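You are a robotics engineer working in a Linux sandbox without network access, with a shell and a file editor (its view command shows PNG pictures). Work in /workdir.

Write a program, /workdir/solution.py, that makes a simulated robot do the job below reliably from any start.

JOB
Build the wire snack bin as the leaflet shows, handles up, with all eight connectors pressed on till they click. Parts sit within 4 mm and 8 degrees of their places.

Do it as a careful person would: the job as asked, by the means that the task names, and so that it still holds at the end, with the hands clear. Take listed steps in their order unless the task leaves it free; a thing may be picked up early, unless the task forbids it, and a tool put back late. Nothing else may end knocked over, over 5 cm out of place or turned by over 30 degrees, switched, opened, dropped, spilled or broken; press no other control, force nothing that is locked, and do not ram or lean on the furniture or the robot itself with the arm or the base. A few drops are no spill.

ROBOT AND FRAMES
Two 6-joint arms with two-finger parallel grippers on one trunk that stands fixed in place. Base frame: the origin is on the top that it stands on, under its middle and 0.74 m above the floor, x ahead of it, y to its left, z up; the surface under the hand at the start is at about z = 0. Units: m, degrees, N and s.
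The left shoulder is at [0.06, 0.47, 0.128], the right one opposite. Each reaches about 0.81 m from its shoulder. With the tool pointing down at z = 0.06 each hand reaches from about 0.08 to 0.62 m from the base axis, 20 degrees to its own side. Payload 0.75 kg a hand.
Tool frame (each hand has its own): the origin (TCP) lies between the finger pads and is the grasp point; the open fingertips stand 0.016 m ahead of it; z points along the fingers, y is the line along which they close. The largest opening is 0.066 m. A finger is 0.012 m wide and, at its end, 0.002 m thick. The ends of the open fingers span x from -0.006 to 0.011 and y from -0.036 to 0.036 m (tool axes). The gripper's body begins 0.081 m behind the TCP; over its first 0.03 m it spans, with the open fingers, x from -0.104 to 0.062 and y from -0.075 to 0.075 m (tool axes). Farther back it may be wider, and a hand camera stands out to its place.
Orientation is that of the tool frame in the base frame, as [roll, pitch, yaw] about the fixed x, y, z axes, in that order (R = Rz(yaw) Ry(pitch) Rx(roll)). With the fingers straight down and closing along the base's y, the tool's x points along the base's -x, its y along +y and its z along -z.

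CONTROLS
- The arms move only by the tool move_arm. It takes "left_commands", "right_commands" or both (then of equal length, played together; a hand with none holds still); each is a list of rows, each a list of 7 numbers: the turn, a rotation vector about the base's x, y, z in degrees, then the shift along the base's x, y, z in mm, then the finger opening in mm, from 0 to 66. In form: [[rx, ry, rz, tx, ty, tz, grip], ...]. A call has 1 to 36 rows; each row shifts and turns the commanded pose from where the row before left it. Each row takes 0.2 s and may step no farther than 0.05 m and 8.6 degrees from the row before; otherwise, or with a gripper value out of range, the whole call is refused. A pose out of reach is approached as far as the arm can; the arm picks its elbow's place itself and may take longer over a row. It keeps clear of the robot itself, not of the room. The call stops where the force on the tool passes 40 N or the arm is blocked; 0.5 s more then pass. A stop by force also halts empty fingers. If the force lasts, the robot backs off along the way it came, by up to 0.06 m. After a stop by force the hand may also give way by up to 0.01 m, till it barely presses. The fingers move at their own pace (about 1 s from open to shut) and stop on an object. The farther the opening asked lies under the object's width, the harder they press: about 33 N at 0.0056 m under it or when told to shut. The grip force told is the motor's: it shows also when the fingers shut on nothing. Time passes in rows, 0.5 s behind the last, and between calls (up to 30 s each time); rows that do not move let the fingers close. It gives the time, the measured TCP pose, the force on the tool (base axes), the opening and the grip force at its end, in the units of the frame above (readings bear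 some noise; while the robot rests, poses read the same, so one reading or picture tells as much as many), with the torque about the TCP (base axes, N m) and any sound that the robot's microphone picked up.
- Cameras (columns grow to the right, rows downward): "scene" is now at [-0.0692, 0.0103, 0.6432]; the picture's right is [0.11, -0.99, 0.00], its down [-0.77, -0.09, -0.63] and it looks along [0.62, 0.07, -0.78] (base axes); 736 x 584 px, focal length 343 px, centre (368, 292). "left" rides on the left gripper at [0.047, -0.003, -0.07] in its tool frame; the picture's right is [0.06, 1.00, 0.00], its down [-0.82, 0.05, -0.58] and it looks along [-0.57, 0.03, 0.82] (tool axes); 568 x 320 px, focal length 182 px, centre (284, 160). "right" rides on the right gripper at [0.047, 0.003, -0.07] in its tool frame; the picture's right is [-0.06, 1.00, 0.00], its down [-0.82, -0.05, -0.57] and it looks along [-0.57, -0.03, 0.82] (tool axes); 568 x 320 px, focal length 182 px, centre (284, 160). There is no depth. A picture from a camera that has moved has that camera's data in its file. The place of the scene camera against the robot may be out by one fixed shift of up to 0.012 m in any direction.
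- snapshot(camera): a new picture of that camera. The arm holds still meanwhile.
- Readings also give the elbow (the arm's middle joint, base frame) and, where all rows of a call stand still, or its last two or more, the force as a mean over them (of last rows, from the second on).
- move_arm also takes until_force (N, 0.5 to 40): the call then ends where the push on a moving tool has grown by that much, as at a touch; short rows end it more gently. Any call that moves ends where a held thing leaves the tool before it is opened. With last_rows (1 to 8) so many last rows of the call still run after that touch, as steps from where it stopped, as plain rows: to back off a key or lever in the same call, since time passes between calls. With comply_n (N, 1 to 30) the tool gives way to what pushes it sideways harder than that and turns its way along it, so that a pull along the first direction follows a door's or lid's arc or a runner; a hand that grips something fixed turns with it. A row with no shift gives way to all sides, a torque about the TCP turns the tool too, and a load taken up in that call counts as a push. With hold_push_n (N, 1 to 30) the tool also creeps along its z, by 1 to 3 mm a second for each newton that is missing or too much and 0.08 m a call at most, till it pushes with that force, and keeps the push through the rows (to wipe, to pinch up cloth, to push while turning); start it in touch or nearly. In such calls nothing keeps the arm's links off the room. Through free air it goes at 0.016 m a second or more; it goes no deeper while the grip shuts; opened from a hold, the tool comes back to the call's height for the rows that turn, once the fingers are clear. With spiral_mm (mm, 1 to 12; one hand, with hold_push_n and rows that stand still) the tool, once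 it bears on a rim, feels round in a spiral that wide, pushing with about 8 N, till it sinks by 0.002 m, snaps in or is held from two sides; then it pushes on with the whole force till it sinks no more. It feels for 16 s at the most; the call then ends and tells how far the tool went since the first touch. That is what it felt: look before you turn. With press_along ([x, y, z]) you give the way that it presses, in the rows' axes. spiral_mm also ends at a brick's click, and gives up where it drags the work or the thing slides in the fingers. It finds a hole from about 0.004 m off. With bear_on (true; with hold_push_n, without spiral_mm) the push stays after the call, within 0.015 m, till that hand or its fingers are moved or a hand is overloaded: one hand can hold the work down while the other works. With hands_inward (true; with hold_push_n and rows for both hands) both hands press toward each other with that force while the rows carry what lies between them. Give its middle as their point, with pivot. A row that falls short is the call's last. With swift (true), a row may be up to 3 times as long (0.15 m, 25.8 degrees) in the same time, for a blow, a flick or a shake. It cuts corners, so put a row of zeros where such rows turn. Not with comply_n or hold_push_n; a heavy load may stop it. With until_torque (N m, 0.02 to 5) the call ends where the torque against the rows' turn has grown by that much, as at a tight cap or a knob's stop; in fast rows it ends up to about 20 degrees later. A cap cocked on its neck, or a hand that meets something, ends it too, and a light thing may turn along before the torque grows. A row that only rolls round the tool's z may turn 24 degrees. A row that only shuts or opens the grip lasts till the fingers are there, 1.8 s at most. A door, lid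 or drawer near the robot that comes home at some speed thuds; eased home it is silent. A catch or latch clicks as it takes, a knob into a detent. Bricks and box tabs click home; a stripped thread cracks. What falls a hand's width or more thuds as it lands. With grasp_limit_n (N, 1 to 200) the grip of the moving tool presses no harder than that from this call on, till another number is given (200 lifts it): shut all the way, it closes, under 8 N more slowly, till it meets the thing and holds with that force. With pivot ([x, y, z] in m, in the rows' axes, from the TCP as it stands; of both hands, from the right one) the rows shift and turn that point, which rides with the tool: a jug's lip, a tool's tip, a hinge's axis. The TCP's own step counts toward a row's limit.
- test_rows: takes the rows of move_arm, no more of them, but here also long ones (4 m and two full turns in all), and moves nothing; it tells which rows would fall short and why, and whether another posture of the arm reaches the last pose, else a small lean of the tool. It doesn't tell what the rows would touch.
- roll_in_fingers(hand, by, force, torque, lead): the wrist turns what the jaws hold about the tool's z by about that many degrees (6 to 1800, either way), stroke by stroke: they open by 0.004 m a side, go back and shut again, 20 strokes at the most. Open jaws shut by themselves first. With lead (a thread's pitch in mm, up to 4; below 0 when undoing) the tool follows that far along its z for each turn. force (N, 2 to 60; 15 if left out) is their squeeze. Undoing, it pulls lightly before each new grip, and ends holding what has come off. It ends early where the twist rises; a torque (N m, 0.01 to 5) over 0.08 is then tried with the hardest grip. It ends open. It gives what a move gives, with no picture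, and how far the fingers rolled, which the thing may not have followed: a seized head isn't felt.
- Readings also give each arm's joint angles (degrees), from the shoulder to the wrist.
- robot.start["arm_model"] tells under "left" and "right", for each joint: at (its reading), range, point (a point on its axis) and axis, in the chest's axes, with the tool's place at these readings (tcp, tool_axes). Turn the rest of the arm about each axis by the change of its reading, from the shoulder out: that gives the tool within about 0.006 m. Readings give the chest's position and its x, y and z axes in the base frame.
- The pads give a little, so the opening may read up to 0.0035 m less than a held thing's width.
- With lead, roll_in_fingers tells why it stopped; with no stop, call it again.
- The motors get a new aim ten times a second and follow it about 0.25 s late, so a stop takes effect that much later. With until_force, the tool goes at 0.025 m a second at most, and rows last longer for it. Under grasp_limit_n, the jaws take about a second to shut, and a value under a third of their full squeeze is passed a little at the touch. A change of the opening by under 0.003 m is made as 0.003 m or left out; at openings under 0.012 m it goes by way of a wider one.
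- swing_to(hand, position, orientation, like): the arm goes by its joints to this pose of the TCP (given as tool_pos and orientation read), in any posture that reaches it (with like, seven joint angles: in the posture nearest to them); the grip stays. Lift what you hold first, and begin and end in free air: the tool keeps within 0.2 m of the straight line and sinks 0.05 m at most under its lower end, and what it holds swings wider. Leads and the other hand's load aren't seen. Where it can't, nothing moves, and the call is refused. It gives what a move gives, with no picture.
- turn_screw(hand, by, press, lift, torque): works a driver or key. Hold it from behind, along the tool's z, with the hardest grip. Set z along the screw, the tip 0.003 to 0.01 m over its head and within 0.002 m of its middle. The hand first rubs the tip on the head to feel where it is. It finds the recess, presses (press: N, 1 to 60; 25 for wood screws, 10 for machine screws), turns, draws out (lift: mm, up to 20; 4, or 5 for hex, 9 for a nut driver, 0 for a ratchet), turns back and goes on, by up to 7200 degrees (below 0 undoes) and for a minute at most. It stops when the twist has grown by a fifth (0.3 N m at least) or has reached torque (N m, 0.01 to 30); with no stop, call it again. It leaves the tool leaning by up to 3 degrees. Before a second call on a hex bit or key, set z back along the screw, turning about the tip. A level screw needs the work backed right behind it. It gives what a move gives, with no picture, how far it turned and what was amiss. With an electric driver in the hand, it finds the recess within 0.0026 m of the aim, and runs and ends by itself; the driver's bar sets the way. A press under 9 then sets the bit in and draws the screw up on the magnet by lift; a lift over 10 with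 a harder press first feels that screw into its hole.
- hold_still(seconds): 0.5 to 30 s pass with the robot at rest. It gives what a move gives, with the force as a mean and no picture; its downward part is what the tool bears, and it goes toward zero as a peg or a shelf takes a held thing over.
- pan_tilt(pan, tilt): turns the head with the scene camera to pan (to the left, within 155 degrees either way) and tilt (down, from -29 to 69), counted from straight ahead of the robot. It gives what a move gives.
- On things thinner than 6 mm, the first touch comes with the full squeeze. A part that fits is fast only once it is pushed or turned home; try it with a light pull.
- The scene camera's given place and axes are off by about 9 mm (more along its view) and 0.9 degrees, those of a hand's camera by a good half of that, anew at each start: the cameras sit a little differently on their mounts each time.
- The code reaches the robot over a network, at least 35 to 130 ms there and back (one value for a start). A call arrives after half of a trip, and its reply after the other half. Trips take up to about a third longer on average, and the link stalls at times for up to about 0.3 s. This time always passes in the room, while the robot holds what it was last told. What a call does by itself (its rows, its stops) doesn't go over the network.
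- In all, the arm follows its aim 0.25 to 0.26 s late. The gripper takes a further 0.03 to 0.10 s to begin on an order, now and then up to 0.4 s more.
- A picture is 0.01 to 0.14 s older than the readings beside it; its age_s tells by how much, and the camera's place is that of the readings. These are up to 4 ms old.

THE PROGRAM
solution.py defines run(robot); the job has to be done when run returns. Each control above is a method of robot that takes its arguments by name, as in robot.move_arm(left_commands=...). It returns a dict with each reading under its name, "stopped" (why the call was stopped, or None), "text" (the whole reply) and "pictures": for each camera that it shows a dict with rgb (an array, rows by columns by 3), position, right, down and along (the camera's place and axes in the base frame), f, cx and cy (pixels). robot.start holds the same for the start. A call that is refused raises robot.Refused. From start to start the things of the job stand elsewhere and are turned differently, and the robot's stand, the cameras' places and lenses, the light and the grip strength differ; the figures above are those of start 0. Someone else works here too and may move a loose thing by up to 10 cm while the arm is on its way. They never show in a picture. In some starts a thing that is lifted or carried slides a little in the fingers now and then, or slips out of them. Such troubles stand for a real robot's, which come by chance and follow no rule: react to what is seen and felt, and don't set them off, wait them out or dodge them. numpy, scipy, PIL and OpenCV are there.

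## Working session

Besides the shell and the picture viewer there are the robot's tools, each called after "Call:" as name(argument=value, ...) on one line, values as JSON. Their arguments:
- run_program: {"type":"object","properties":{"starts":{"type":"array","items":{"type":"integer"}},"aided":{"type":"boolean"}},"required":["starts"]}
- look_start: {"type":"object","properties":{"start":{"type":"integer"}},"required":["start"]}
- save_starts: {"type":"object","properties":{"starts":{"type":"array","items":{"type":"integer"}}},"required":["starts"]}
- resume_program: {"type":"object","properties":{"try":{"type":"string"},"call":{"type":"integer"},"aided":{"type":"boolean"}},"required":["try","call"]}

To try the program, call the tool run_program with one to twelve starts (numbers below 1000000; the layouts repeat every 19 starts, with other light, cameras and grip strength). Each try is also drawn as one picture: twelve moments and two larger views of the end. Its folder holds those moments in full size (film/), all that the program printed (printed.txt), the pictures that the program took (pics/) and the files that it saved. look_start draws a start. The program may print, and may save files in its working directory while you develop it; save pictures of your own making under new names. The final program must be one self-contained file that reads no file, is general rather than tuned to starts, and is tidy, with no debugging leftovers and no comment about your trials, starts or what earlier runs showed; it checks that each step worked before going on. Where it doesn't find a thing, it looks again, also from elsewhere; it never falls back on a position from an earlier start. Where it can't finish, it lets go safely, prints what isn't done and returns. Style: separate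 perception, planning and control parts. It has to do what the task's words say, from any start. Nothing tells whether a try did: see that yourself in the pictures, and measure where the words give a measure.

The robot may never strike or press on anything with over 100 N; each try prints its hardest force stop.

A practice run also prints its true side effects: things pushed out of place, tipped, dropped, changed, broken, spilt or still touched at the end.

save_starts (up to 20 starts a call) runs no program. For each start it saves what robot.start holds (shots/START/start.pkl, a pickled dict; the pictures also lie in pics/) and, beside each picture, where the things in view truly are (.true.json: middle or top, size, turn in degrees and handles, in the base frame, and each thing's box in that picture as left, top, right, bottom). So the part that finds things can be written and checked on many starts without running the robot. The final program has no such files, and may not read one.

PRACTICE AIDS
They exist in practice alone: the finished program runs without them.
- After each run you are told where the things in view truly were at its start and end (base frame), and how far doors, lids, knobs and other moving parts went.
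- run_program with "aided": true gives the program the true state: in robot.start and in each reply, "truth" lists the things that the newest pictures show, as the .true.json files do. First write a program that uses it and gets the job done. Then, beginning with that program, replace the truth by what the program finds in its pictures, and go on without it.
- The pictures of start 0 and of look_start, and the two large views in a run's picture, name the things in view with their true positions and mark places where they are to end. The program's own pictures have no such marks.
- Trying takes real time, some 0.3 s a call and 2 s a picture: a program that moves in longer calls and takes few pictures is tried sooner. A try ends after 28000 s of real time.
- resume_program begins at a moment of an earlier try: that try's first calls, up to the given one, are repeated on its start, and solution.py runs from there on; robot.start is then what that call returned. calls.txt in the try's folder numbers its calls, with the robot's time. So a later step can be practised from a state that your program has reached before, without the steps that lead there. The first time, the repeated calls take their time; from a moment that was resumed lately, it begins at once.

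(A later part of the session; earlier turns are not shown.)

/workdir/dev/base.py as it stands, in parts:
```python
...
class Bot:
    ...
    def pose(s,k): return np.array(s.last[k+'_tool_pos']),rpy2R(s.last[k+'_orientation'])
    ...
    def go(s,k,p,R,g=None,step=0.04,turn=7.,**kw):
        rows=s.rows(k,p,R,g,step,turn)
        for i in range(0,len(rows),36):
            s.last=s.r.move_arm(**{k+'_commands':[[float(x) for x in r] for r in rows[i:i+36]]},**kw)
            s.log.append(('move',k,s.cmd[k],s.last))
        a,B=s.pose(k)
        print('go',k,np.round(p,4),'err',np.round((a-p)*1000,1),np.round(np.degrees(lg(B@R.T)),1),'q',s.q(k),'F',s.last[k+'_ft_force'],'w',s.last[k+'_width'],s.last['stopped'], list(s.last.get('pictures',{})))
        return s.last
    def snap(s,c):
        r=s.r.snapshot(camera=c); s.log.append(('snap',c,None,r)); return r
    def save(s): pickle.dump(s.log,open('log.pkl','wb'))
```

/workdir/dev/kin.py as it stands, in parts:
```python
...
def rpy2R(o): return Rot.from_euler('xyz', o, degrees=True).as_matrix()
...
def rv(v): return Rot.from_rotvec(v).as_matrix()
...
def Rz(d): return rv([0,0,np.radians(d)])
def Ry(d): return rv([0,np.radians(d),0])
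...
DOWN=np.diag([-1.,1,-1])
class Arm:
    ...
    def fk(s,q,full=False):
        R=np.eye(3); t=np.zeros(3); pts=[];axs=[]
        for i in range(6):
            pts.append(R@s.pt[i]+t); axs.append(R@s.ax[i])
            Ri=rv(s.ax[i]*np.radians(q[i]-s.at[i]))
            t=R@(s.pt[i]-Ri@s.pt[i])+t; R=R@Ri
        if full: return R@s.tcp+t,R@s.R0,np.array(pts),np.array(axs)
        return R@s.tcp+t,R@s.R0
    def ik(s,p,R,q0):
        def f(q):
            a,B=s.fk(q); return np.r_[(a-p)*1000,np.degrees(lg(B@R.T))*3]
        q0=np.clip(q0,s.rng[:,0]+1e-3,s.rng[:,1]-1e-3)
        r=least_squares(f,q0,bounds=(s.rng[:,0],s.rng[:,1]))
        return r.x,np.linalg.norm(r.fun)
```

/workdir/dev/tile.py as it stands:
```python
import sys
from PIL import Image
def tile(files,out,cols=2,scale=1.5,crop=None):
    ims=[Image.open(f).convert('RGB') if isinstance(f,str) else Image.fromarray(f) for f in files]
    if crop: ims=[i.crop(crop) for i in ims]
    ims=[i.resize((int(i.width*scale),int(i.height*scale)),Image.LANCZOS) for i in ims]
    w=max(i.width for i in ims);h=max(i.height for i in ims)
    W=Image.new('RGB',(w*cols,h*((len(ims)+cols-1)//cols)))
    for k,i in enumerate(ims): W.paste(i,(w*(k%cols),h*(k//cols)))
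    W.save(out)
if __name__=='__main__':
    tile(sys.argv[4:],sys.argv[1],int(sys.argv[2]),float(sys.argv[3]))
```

View /tmp/a.png

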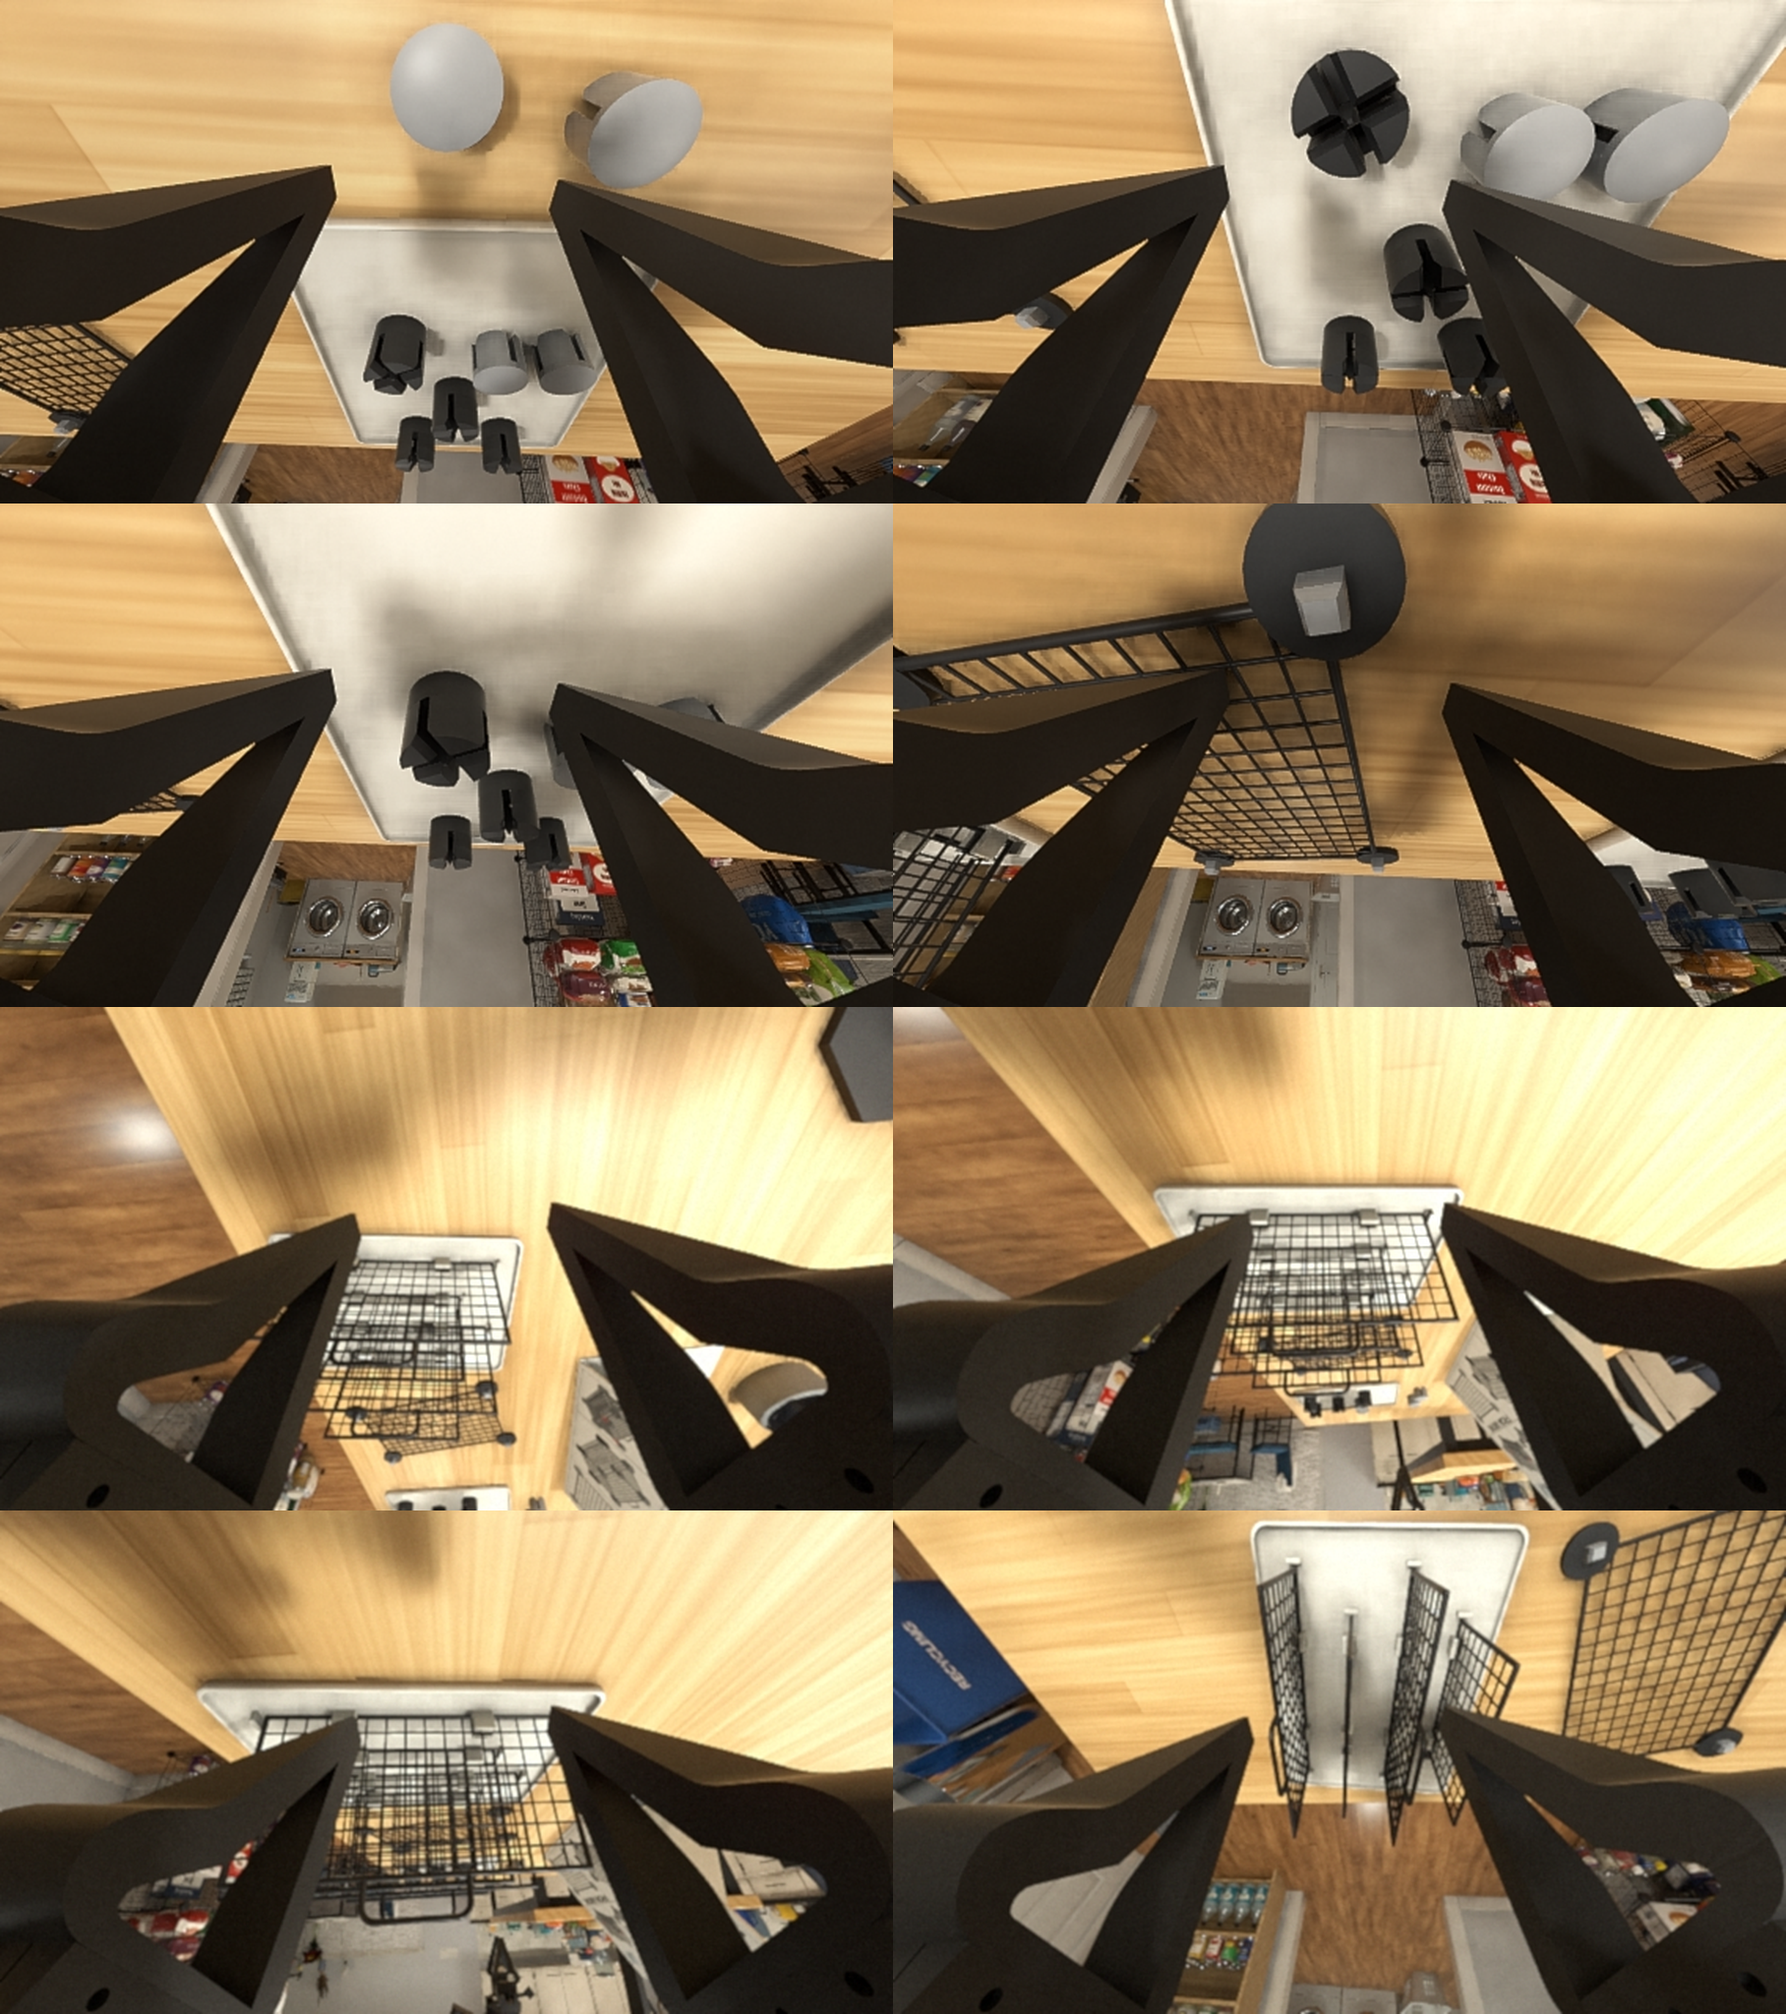

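View /workdir/runs/002_start0/film.png

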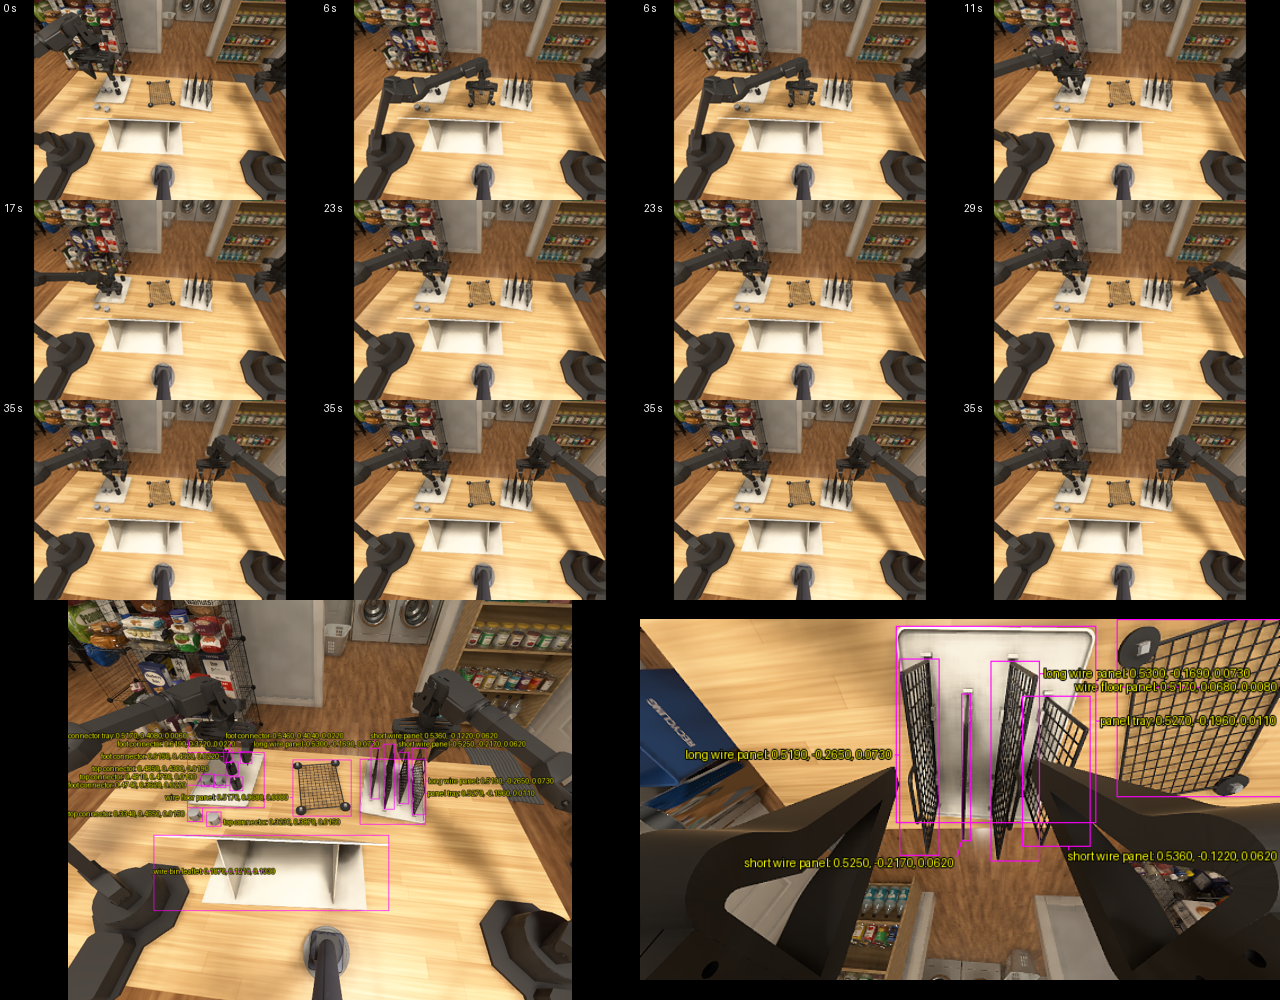

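```bash
cd /workdir; cat > dev/exp1.py <<'EOF'
def run(robot):
    b=Bot(robot)
    b.go('left',[0.33,0.3,0.28],DOWN)
    b.go('left',[0.33,0.3,0.28],Rz(90)@DOWN)
    b.go('left',[0.33,0.3,0.28],Rz(180)@DOWN)
    for p,t in [([0.26,0.27,0.29],30),([0.25,0.2,0.29],30),([0.26,0.12,0.27],22),([0.27,0.26,0.23],40),([0.27,0.17,0.22],35),([0.28,0.09,0.2],28)]:
        b.go('left',p,Ry(t)@Rz(180)@DOWN); r=b.snap('left')
    b.go('left',[0.33,0.3,0.28],Rz(180)@DOWN)
    b.go('right',[0.33,-0.3,0.28],DOWN)
    b.go('right',[0.33,-0.3,0.28],Rz(-90)@DOWN)
    b.go('right',[0.33,-0.3,0.28],Rz(180)@DOWN)
    for p,t in [([0.25,-0.05,0.27],15),([0.27,-0.03,0.21],22)]:
        b.go('right',p,Ry(t)@Rz(180)@DOWN); r=b.snap('right')
    b.save()
EOF
cat dev/kin.py dev/base.py dev/exp1.py > solution.py
```

```text
(no output)
```

Call:
run_program(starts=[0], aided=true)

```text
start 0: the program ran to its end; ended at 24 s after 23 calls; force stops 0; side effects: none; picture: runs/003_start0/film.png
truly, at the start (base frame, m): wire floor panel middle [0.518, 0.068, 0.008], turned -168.0 degrees; long wire panel middle [0.519, -0.265, 0.073], turned 173.0 degrees; short wire panel middle [0.525, -0.217, 0.062], turned 173.0 degrees; long wire panel middle [0.53, -0.169, 0.073], turned 173.0 degrees; short wire panel middle [0.536, -0.122, 0.062], turned 173.0 degrees; foot connector middle [0.619, 0.372, 0.022], turned 92.0 degrees; top connector middle [0.323, 0.387, 0.015], turned -87.0 degrees; foot connector middle [0.615, 0.452, 0.022], turned 92.0 degrees; top connector middle [0.485, 0.43, 0.019], turned 70.0 degrees; foot connector middle [0.474, 0.362, 0.022], turned -59.0 degrees; top connector middle [0.334, 0.455, 0.015], turned 159.0 degrees; foot connector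 middle [0.546, 0.404, 0.022], turned 14.0 degrees; top connector middle [0.481, 0.473, 0.019], turned -105.0 degrees; wire bin leaflet middle [0.187, 0.121, 0.133], turned 94.0 degrees; panel tray middle [0.527, -0.196, 0.011], turned 83.0 degrees; connector tray middle [0.517, 0.408, 0.006], turned 92.0 degrees
truly, at the end (base frame, m): wire floor panel middle [0.518, 0.068, 0.008], turned -168.0 degrees; long wire panel middle [0.519, -0.265, 0.073], turned 173.0 degrees; short wire panel middle [0.525, -0.217, 0.062], turned 173.0 degrees; long wire panel middle [0.53, -0.169, 0.073], turned 173.0 degrees; short wire panel middle [0.536, -0.122, 0.062], turned 173.0 degrees; foot connector middle [0.619, 0.372, 0.022], turned 92.0 degrees; top connector middle [0.323, 0.387, 0.015], turned -87.0 degrees; foot connector middle [0.615, 0.452, 0.022], turned 92.0 degrees; top connector middle [0.485, 0.43, 0.019], turned 70.0 degrees; foot connector middle [0.474, 0.362, 0.022], turned -59.0 degrees; top connector middle [0.334, 0.455, 0.015], turned 159.0 degrees; foot connector middle [0.546, 0.404, 0.022], turned 14.0 degrees; top connector middle [0.481, 0.473, 0.019], turned -105.0 degrees; panel tray middle [0.527, -0.196, 0.011], turned 83.0 degrees; connector tray middle [0.517, 0.408, 0.006], turned 92.0 degrees
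go left [0.33 0.3  0.28] err [-3.2  0.9  4.7] [-0.2 -0.5 -0.2] q [32.4 -7.7 87.9 -0.1 99.4 32.2] F [0.3, 0.2, 1.5] w 0.0659 None []
go left [0.33 0.3  0.28] err [-1.7  0.9  1.4] [ 1.  -0.3 -0.7] q [ 32.8  -7.1  88.   -0.9  99.4 121.9] F [-1.1, -0.5, -0.5] w 0.0659 None []
go left [0.33 0.3  0.28] err [-1.   2.   0.3] [  0.7   1.3 -37.2] q [ 32.2  -6.4  87.4  -0.4 100.3 174.9] F [-2.8, 2.3, -2.1] w 0.0659 None []
go left [0.26 0.27 0.29] err [56.3 28.1 -7.7] [-10.9 -22.1 -36. ] q [ 32.2  -4.8  85.5   2.8 105.6 175.3] F [-3.8, 0.8, -2.9] w 0.0659 None []
go left [0.25 0.2  0.29] err [67.  97.1 -7.8] [-10.8 -22.  -35.8] q [ 32.2  -4.6  85.2   2.8 105.6 175.5] F [-2.5, 1.8, -2.1] w 0.0659 None []
go left [0.26 0.12 0.27] err [ 57.1 175.2  11.3] [ -8.3 -14.2 -36.6] q [ 32.5  -4.3  85.1   2.8 105.6 175.5] F [-2.7, 1.7, -2.5] w 0.0659 None []
go left [0.27 0.26 0.23] err [ 58.9 170.8  15.9] [-19.8 -15.9 -32.3] q [  6.5  -1.7  91.8   2.7 113.1 149.2] F [0.0, -0.1, 0.4] w 0.0659 None []
go left [0.27 0.17 0.22] err [ 55.7 178.1  12.9] [-16.7 -13.8 -33.9] q [ 20.5  -0.3  91.9   6.4 107.8 163.6] F [-2.9, 0.1, -1.8] w 0.0659 None []
go left [0.28 0.09 0.2 ] err [ 56.1 177.5  11.7] [-12.5 -13.8 -35.7] q [ 32.6   4.5  88.6   6.4  98.6 175. ] F [-2.7, 2.3, -1.7] w 0.0659 None []
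go left [0.33 0.3  0.28] err [ 59.3 173.1   2.7] [  4.8 -12.3 -37.6] q [ -0.2 -13.6  95.2  -0.5  85.4 142. ] F [0.9, -0.3, -1.2] w 0.0659 None []
go right [ 0.33 -0.3   0.28] err [-0.2 -2.5 -1.3] [-0.3 -0.1 -0.2] q [32.1 -7.2 88.5 -0.3 98.8 32.2] F [-0.9, -1.2, -2.3] w 0.0659 None []
go right [ 0.33 -0.3   0.28] err [-0.9 -0.3  1.5] [-1.3  0.8  0.5] q [ 32.6  -6.2  86.9  -0.6 100.7 122. ] F [-2.3, -1.7, -1.9] w 0.0659 None []
go right [ 0.33 -0.3   0.28] err [-0.2 -1.8  1.8] [-0.2  1.6 38.5] q [ 3.180e+01 -6.100e+00  8.670e+01  1.000e-01  1.010e+02  1.734e+02] F [-1.9, -1.7, -0.9] w 0.0659 None []
go right [ 0.25 -0.05  0.27] err [  80.  -251.6   11.4] [  4.8 -12.7  38.3] q [ 31.8  -6.   86.7   0.2 101.  173.4] F [-2.1, -1.0, -2.6] w 0.0659 None []
go right [ 0.27 -0.03  0.21] err [  80.2 -249.8   16.2] [  9.3 -13.6  36.8] q [ 31.2   2.2  88.1   3.7  96.6 173.5] F [-0.6, 0.5, 1.9] w 0.0659 None []
```

```bash
cd /workdir; sed -i "s/b.go('left',\[0.33,0.3,0.28\],Rz(90)@DOWN)/b.go('left',[0.33,0.3,0.28],Rz(-90)@DOWN)/; s/b.go('right',\[0.33,-0.3,0.28\],Rz(-90)@DOWN)/b.go('right',[0.33,-0.3,0.28],Rz(90)@DOWN)/" dev/exp1.py; cat dev/kin.py dev/base.py dev/exp1.py > solution.py
```

```text
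(no output)
```

Call:
run_program(starts=[0])

```text
start 0: the program ran to its end; ended at 28 s after 23 calls; force stops 0; side effects: none; picture: runs/004_start0/film.png
truly, at the start (base frame, m): wire floor panel middle [0.518, 0.068, 0.008], turned -168.0 degrees; long wire panel middle [0.519, -0.265, 0.073], turned 173.0 degrees; short wire panel middle [0.525, -0.217, 0.062], turned 173.0 degrees; long wire panel middle [0.53, -0.169, 0.073], turned 173.0 degrees; short wire panel middle [0.536, -0.122, 0.062], turned 173.0 degrees; foot connector middle [0.619, 0.372, 0.022], turned 92.0 degrees; top connector middle [0.323, 0.387, 0.015], turned -87.0 degrees; foot connector middle [0.615, 0.452, 0.022], turned 92.0 degrees; top connector middle [0.485, 0.43, 0.019], turned 70.0 degrees; foot connector middle [0.474, 0.362, 0.022], turned -59.0 degrees; top connector middle [0.334, 0.455, 0.015], turned 159.0 degrees; foot connector middle [0.546, 0.404, 0.022], turned 14.0 degrees; top connector middle [0.481, 0.473, 0.019], turned -105.0 degrees; wire bin leaflet middle [0.187, 0.121, 0.133], turned 94.0 degrees; panel tray middle [0.527, -0.196, 0.011], turned 83.0 degrees; connector tray middle [0.517, 0.408, 0.006], turned 92.0 degrees
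truly, at the end (base frame, m): wire floor panel middle [0.518, 0.068, 0.008], turned -168.0 degrees; long wire panel middle [0.519, -0.265, 0.073], turned 173.0 degrees; short wire panel middle [0.525, -0.217, 0.062], turned 173.0 degrees; long wire panel middle [0.53, -0.169, 0.073], turned 173.0 degrees; foot connector middle [0.619, 0.372, 0.022], turned 92.0 degrees; top connector middle [0.323, 0.387, 0.015], turned -87.0 degrees; foot connector middle [0.615, 0.452, 0.022], turned 92.0 degrees; top connector middle [0.485, 0.43, 0.019], turned 70.0 degrees; foot connector middle [0.474, 0.362, 0.022], turned -59.0 degrees; top connector middle [0.334, 0.455, 0.015], turned 159.0 degrees; foot connector middle [0.546, 0.404, 0.022], turned 14.0 degrees; top connector middle [0.481, 0.473, 0.019], turned -105.0 degrees; wire bin leaflet middle [0.187, 0.121, 0.133], turned 94.0 degrees; connector tray middle [0.517, 0.408, 0.006], turned 92.0 degrees; panel tray middle [0.527, -0.196, 0.011], turned 83.0 degrees
go left [0.33 0.3  0.28] err [-3.2  0.9  4.7] [-0.2 -0.5 -0.2] q [32.4 -7.7 87.9 -0.1 99.4 32.2] F [0.3, 0.2, 1.5] w 0.0659 None []
go left [0.33 0.3  0.28] err [-1.4  1.1  0.9] [-0.5  0.8  0.5] q [ 31.7  -7.   88.    0.8  99.5 -57.7] F [-2.4, 0.4, -2.3] w 0.0659 None []
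go left [0.33 0.3  0.28] err [-1.5  1.8  0.5] [0.9 1.3 0.5] q [  32.    -6.3   87.2    0.   100.6 -147.5] F [-2.6, 2.5, -2.0] w 0.0659 None []
go left [0.26 0.27 0.29] err [1.  1.6 1.5] [ 0.6  0.3 -0.1] q [  33.6    1.    82.    18.6  121.9 -140. ] F [-2.9, 0.6, -1.8] w 0.0659 None []
go left [0.25 0.2  0.29] err [-0.6  4.1  0.3] [ 1.3  1.1 -0.3] q [  42.7    8.2   73.3   23.   121.1 -129.2] F [-2.5, 2.4, -1.4] w 0.0659 None []
go left [0.26 0.12 0.27] err [-1.6  3.9  0. ] [ 1.1  1.6 -0.1] q [  51.5   18.8   59.6   19.6  116.2 -121.9] F [-2.8, 3.3, -2.5] w 0.0659 None []
go left [0.27 0.26 0.23] err [ 2.5 -4.2 -6.2] [ 1.3  1.8 -0.3] q [  32.3   10.2   87.5   22.5  118.  -143.4] F [3.1, -2.3, -0.3] w 0.0659 None []
go left [0.27 0.17 0.22] err [-1.9  5.3  0.5] [ 1.2  1.4 -0.3] q [  42.5   16.7   76.6   24.9  113.9 -132.9] F [-2.7, 1.5, -1.5] w 0.0659 None []
go left [0.28 0.09 0.2 ] err [-1.3  4.4 -0.5] [ 1.2  1.5 -0.5] q [  50.2   28.4   59.7   22.9  111.1 -125.3] F [-3.0, 4.1, -1.7] w 0.0659 None []
go left [0.33 0.3  0.28] err [ 0.7 -4.7 -4.5] [ 1.4  2.4 -0. ] q [ 3.280e+01 -4.700e+00  8.640e+01  1.000e-01  1.010e+02 -1.473e+02] F [3.0, -2.0, 1.9] w 0.0659 None []
go right [ 0.33 -0.3   0.28] err [-0.3 -2.  -1. ] [-0.3 -0.1 -0.2] q [32.1 -7.2 88.5 -0.3 98.8 32.3] F [-2.1, -1.1, -1.7] w 0.0659 None []
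go right [ 0.33 -0.3   0.28] err [-1.   0.   1.2] [ 0.6  0.5 -0.4] q [ 31.8  -7.   87.8   0.8  99.3 -57.7] F [-2.2, -1.5, -1.7] w 0.0659 None []
go right [ 0.33 -0.3   0.28] err [-0.9 -0.5  1.2] [-0.4  1.5 -0.5] q [  31.9   -6.2   86.9    0.5  100.7 -147.6] F [-2.8, -2.9, -2.3] w 0.0659 None []
go right [ 0.25 -0.05  0.27] err [ 2.8 -1.2 -0.6] [-0.9  1.  -0.6] q [  59.5   32.1   36.3   15.5  119.6 -113.1] F [-2.7, -4.9, -3.8] w 0.0659 None []
go right [ 0.27 -0.03  0.21] err [ 0.3 -0.6  1.7] [-0.8  0.9  0. ] q [  56.9   39.6   35.9   20.8  116.5 -115.6] F [-1.6, -1.6, -0.5] w 0.0659 None []
```

```bash
cd /workdir/runs/004_start0/pics; ls *.png; python3 -c "
import sys,glob; sys.path.insert(0,'/workdir/dev')
from tile import tile
from PIL import Image
import numpy as np
fs=[f for f in sorted(glob.glob('*.png')) if not f.startswith('000')]
tile([np.array(Image.open(f).convert('RGB'))[::-1,::-1].copy() for f in fs],'/tmp/a.png',2,1.4)"
```

```text
000_left.png
000_right.png
000_scene.png
006_left.png
008_left.png
010_left.png
013_left.png
015_left.png
017_left.png
025_right.png
027_right.png
```

View /tmp/a.png

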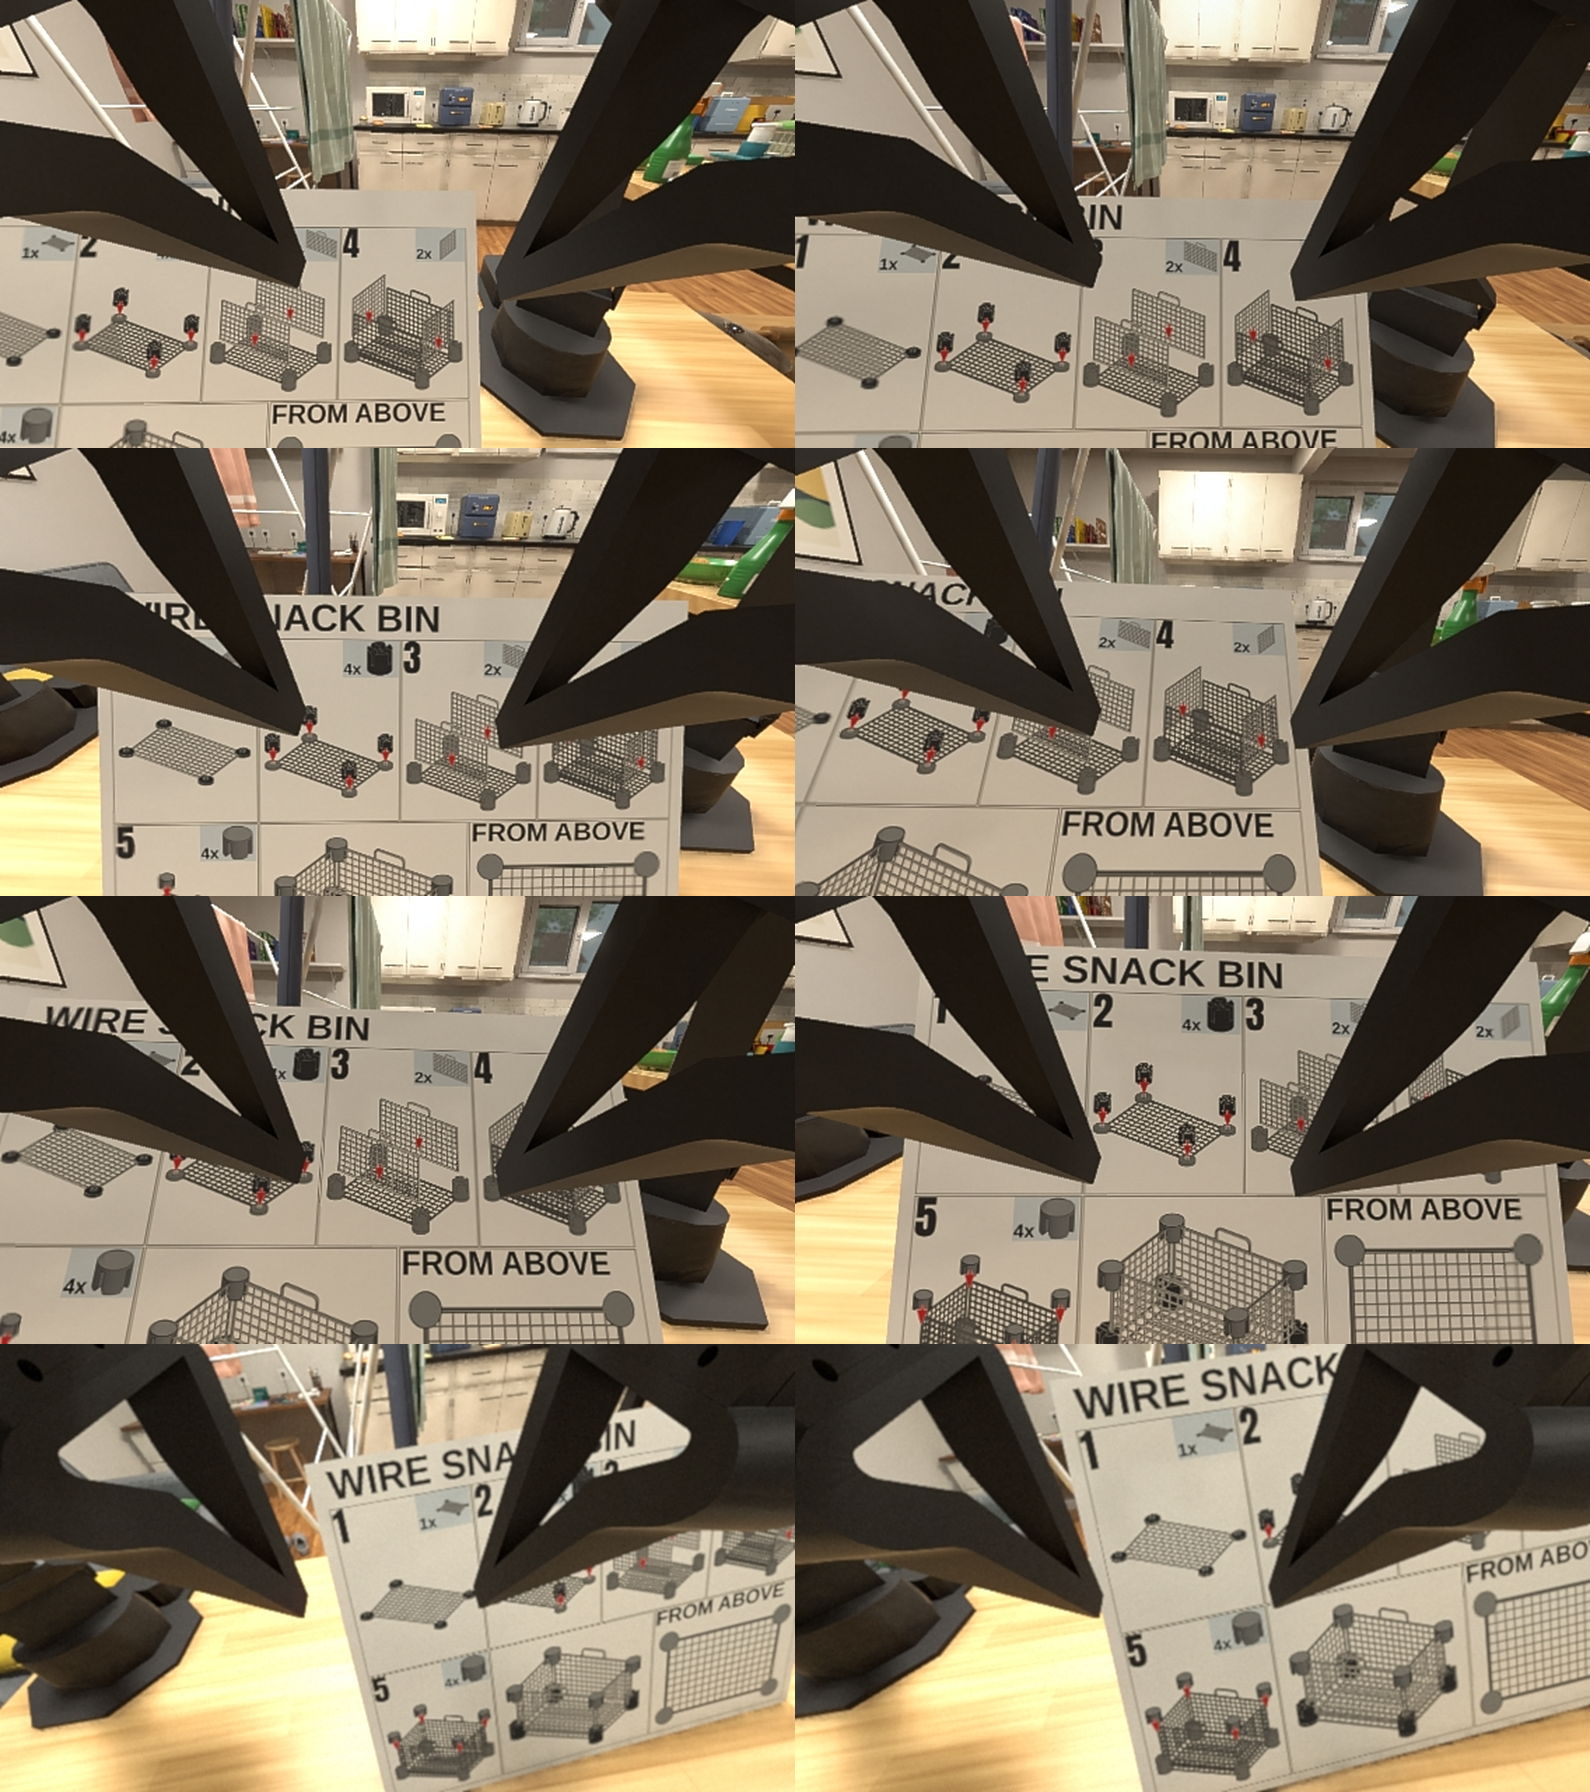

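```bash
cd /workdir
cat > /tmp/t.py <<'EOF'
import sys; sys.path.insert(0,'/workdir/dev')
from kin import *
import pickle
np.set_printoptions(precision=2,suppress=True,linewidth=200)
d=pickle.load(open('/workdir/shots/0/start.pkl','rb'))
A={k:Arm(d,k) for k in ('left','right')}
prev={k:A[k].at for k in A}
for e in pickle.load(open('/workdir/runs/002_start0/log.pkl','rb')):
    if e[0]!='move': continue
    k=e[1]; r=e[3]; q=np.array(r[k+'_joint angles'])[[0,1,3,4,5,6]]
    qc,_=A[k].ik(*e[2],q)
    qm,_=A[k].ik(np.array(r[k+'_tool_pos']),rpy2R(r[k+'_orientation']),q)
    print(k,'dq',q-prev[k],'lag',qc-qm,'chk',qm-q); prev[k]=q
print([ (k,v) for k,v in r.items() if k not in('text',)][-8:])
e=[e for e in pickle.load(open('/workdir/runs/002_start0/log.pkl','rb')) if e[0]=='snap'][0][3]
print(e.keys(), e['text'])
EOF
python3 /tmp/t.py; cat runs/002_start0/calls.txt | head -12 | cut -c1-200
```

```text
left dq [ 1.58  8.7  -3.26 -0.02 -5.58  1.49] lag [ 0.07  0.92 -1.16  0.1   0.04  0.19] chk [ 0.01  0.01 -0.08  0.03 -0.01  0.05]
left dq [-4.8  8.6 -3.1 11.1 10.1 -2.3] lag [-0.21  0.77 -0.81  0.5   0.7  -0.11] chk [-0.03  0.09 -0.12  0.04  0.08  0.07]
left dq [1.8 6.7 4.1 9.4 0.7 2.2] lag [ 0.14  0.67  0.05  0.39  0.36 -0.07] chk [-0.03 -0.01 -0.03  0.01  0.03  0.05]
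left dq [ 11.   10.3 -17.8  -1.5  -2.5  11.8] lag [ 0.15  0.91 -1.77 -0.03  0.33  0.03] chk [ 0.07  0.04 -0.01 -0.02  0.01  0.05]
left dq [  7.9  12.7 -15.8  -6.3  -4.8   6.4] lag [ 0.05  0.66 -1.62 -0.14  0.14  0.02] chk [ 0.03 -0.03 -0.01  0.03  0.01  0.04]
left dq [-10.3  -3.   19.5   7.5  -2.5 -12.3] lag [-0.24 -1.43 -0.88  0.46  0.77 -0.  ] chk [-0.03  0.05 -0.    0.03 -0.   -0.02]
left dq [-11.3 -11.   19.2  -1.9  -0.6 -12.7] lag [-0.4  -1.09 -0.43 -0.16  0.53 -0.46] chk [-0.01  0.04 -0.06  0.01  0.09  0.06]
left dq [  1.4   0.9 -20.7  -0.3  13.1   6.5] lag [ 0.23  0.94 -1.69 -0.01  0.8   0.32] chk [ 0.02 -0.   -0.09  0.05  0.15  0.09]
left dq [ -4.1 -25.6  31.4 -17.6 -28.6  -8. ] lag [-0.17 -1.38  0.52 -0.36 -0.78 -0.03] chk [ 0.04 -0.01 -0.01  0.08  0.09  0.04]
left dq [-14.   -3.6  23.5  -0.1 -20.4 -13.8] lag [-0.29 -0.55  0.19 -0.2  -0.62 -0.31] chk [ 0.05 -0.04 -0.02  0.01 -0.01  0.01]
left dq [-0.2  2.3  4.5  0.  -8.3 -0.2] lag [-0.14  1.25 -0.19 -0.18 -0.5  -0.13] chk [ 0.1  -0.06 -0.05 -0.   -0.02  0.04]
left dq [ -1.5  24.8 -35.7   0.   11.4  -1.5] lag [ 0.04  1.17 -2.15 -0.21  1.04  0.02] chk [ 0.03 -0.06 -0.05  0.02 -0.   -0.01]
left dq [ 0.8 -2.5  6.3  0.  -2.2  0.6] lag [ 0.26 -1.44 -0.44 -0.16  0.16  0.33] chk [-0.02 -0.04  0.01 -0.03  0.08  0.06]
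left dq [  4.1 -13.7  24.  -10.3 -28.9  11.7] lag [ 0.53 -1.1  -0.07 -1.06 -0.35  1.14] chk [ 0.04 -0.01 -0.04  0.07  0.08 -0.12]
left dq [ 23.6  27.2 -54.7   9.9  44.3  16.1] lag [ 0.1   1.21 -2.43  0.28  1.37  0.15] chk [ 0.06  0.05 -0.06 -0.05 -0.01  0.06]
left dq [ 0.1  2.7  4.   0.  -6.9  0.1] lag [ 0.03  0.85 -0.76  0.2   0.28  0.07] chk [ 0.04  0.06 -0.11  0.03  0.02  0.04]
left dq [  7.   -7.4  21.7 -20.1 -24.6  19.8] lag [ 0.58 -0.54 -0.27  0.18  0.2  -0.54] chk [ 0.02 -0.01 -0.02 -0.07 -0.04  0.08]
left dq [-24.1 -20.   -4.4  20.3  36.6 -36.9] lag [-0.25 -1.06 -1.28  0.03  0.77 -0.14] chk [ 0.05 -0.04  0.05 -0.01 -0.01  0.  ]
right dq [ 12.46  11.8  -13.84   0.58   1.87 -77.02] lag [ 0.57  0.03  0.03 -0.74 -0.61  0.11] chk [ 0.01  0.06  0.04 -0.    0.07  0.03]
right dq [ -9.8   8.9  -2.4  19.8  -6.1 -13.5] lag [ 0.2   0.16 -0.25 -0.19 -1.11  0.06] chk [ 0.01  0.03  0.   -0.06 -0.01 -0.05]
right dq [-1.5  4.   7.9 11.4 -9.9 -9.9] lag [ 0.29  0.05  0.76  0.15 -1.25  0.14] chk [-0.09  0.03 -0.    0.    0.08 -0.09]
right dq [  9.8  -1.3 -19.9 -30.7  20.2  21.5] lag [ 0.63 -1.56  0.3  -1.26 -0.53  0.63] chk [ 0.02  0.    0.05  0.02 -0.05 -0.02]
right dq [  3.9 -19.3  21.9  -1.5  -3.4  93.6] lag [-0.03 -1.72  0.65  0.38  0.15  0.16] chk [ 0.01  0.06 -0.05 -0.07 -0.04  0.08]
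right dq [ 19.8  23.7 -34.4  -0.3   9.9  19.8] lag [ 0.1   0.28 -0.69  0.56  0.16  0.38] chk [-0.04  0.03  0.03  0.07  0.04 -0.05]
[('right_joint angles', [34.6, 23.9, 0.0, 58.3, -0.6, 98.0, 34.3]), ('right_elbow', [0.205, -0.3697, 0.3778]), ("right joints allow a turn about the tool's z of", [140.0, -210.0]), ('chest position', [0.0, 0.0002, 0.1279]), ('chest axes', [[1.0, 0.0, 0.0], [0.0, 1.0, 0.0], [0.0, 0.0, 1.0]]), ('head pan, tilt', [6.4, 51.2]), ('truth', [{'name': 'wire floor panel', 'centre': [0.517, 0.068, 0.008], 'size': [0.256, 0.186, 0.016], 'yaw': -168.0, 'tilt': 0, 'foot_top_z': [0.0, 0.016]}, {'name': 'long wire panel', 'centre': [0.519, -0.265, 0.073], 'size': [0.214, 0.004, 0.138], 'yaw': 173.0, 'tilt': 2, 'foot_top_z': [0.004, 0.142]}, {'name': 'short wire panel', 'centre': [0.525, -0.217, 0.062], 'size': [0.144, 0.004, 0.115], 'yaw': 173.0, 'tilt': 2, 'foot_top_z': [0.004, 0.119]}, {'name': 'long wire panel', 'centre': [0.53, -0.169, 0.073], 'size': [0.214, 0.004, 0.138], 'yaw': 173.0, 'tilt': 2, 'foot_top_z': [0.004, 0.142]}, {'name': 'short wire panel', 'centre': [0.536, -0.122, 0.062], 'size': [0.144, 0.004, 0.115], 'yaw': 173.0, 'tilt': 2, 'foot_top_z': [0.004, 0.119]}, {'name': 'foot connector', 'centre': [0.619, 0.372, 0.022], 'size': [0.036, 0.036, 0.035], 'yaw': 92.0, 'tilt': 0, 'foot_top_z': [0.004, 0.039]}, {'name': 'top connector', 'centre': [0.323, 0.387, 0.015], 'size': [0.036, 0.036, 0.03], 'yaw': -87.0, 'tilt': 0, 'foot_top_z': [0.0, 0.03]}, {'name': 'foot connector', 'centre': [0.615, 0.452, 0.022], 'size': [0.036, 0.036, 0.035], 'yaw': 92.0, 'tilt': 0, 'foot_top_z': [0.004, 0.039]}, {'name': 'top connector', 'centre': [0.485, 0.43, 0.019], 'size': [0.036, 0.036, 0.03], 'yaw': 70.0, 'tilt': 0, 'foot_top_z': [0.004, 0.034]}, {'name': 'foot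 connector', 'centre': [0.474, 0.362, 0.022], 'size': [0.036, 0.036, 0.035], 'yaw': -59.0, 'tilt': 0, 'foot_top_z': [0.004, 0.039]}, {'name': 'top connector', 'centre': [0.334, 0.455, 0.015], 'size': [0.036, 0.036, 0.03], 'yaw': 159.0, 'tilt': 0, 'foot_top_z': [0.0, 0.03]}, {'name': 'foot connector', 'centre': [0.546, 0.404, 0.022], 'size': [0.036, 0.036, 0.035], 'yaw': 14.0, 'tilt': 0, 'foot_top_z': [0.004, 0.039]}, {'name': 'top connector', 'centre': [0.481, 0.473, 0.019], 'size': [0.036, 0.036, 0.03], 'yaw': -105.0, 'tilt': 0, 'foot_top_z': [0.004, 0.034]}, {'name': 'panel tray', 'centre': [0.527, -0.196, 0.011], 'size': [0.21, 0.27, 0.022], 'yaw': 83.0, 'tilt': 0, 'foot_top_z': [0.0, 0.022]}, {'name': 'connector tray', 'centre': [0.517, 0.408, 0.006], 'size': [0.21, 0.27, 0.011], 'yaw': 92.0, 'tilt': 0, 'foot_top_z': [0.0, 0.011]}, {'name': 'wire bin leaflet', 'centre': [0.187, 0.121, 0.133], 'size': [0.42, 0.193, 0.265], 'yaw': 94.0, 'tilt': 0, 'foot_top_z': [0.0, 0.265]}]), ('pictures', {})]
dict_keys(['stopped', 'text', 'taken', 'truth', 'pictures']) taken
1 1.0 s move_arm
2 2.1 s move_arm
3 2.2 s snapshot
4 3.4 s move_arm
5 3.4 s snapshot
6 4.6 s move_arm
7 4.7 s snapshot
8 5.8 s move_arm
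9 5.9 s snapshot
10 7.1 s move_arm
11 7.2 s snapshot
12 8.4 s move_arm
```

```bash
cd /workdir; cat > dev/exp1.py <<'EOF'
def run(robot):
    b=Bot(robot)
    k='left'; A=b.arm[k]
    b.go(k,[0.40,0.25,0.2],DOWN)
    R=rv(np.radians(25)*np.array([-0.64,-0.77,0]))@Rz(-40)@DOWN
    b.go(k,[0.52,0.1,0.10],R)
    q0,_=A.ik(*b.cmd[k],b.q(k))
    out=[]
    def goq(q,n=1):
        p,R=A.fk(q)
        rows=b.rows(k,p,R)+[[0,0,0,0,0,0,66]]*(n-1)
        b.last=robot.move_arm(left_commands=[[float(x) for x in r] for r in rows])
        qm,_=A.ik(*b.pose(k),b.q(k))
        out.append((q.copy(),qm,b.last['left_ft_force'],b.last['left_torque'],b.last['time']))
    for j in range(6):
        st=0.4 if j in(1,2) else 0.25
        for a in list(range(1,6))+list(range(4,-6,-1))+list(range(-4,1)):
            q=q0.copy(); q[j]+=a*st; goq(q)
    goq(q0,10); goq(q0,20)
    q=q0.copy(); q[1]-=4; goq(q); goq(q); goq(q); goq(q,20)
    pickle.dump(out,open('hyst.pkl','wb'))
    b.save()
EOF
cat dev/kin.py dev/base.py dev/exp1.py > solution.py
```

```text
(no output)
```

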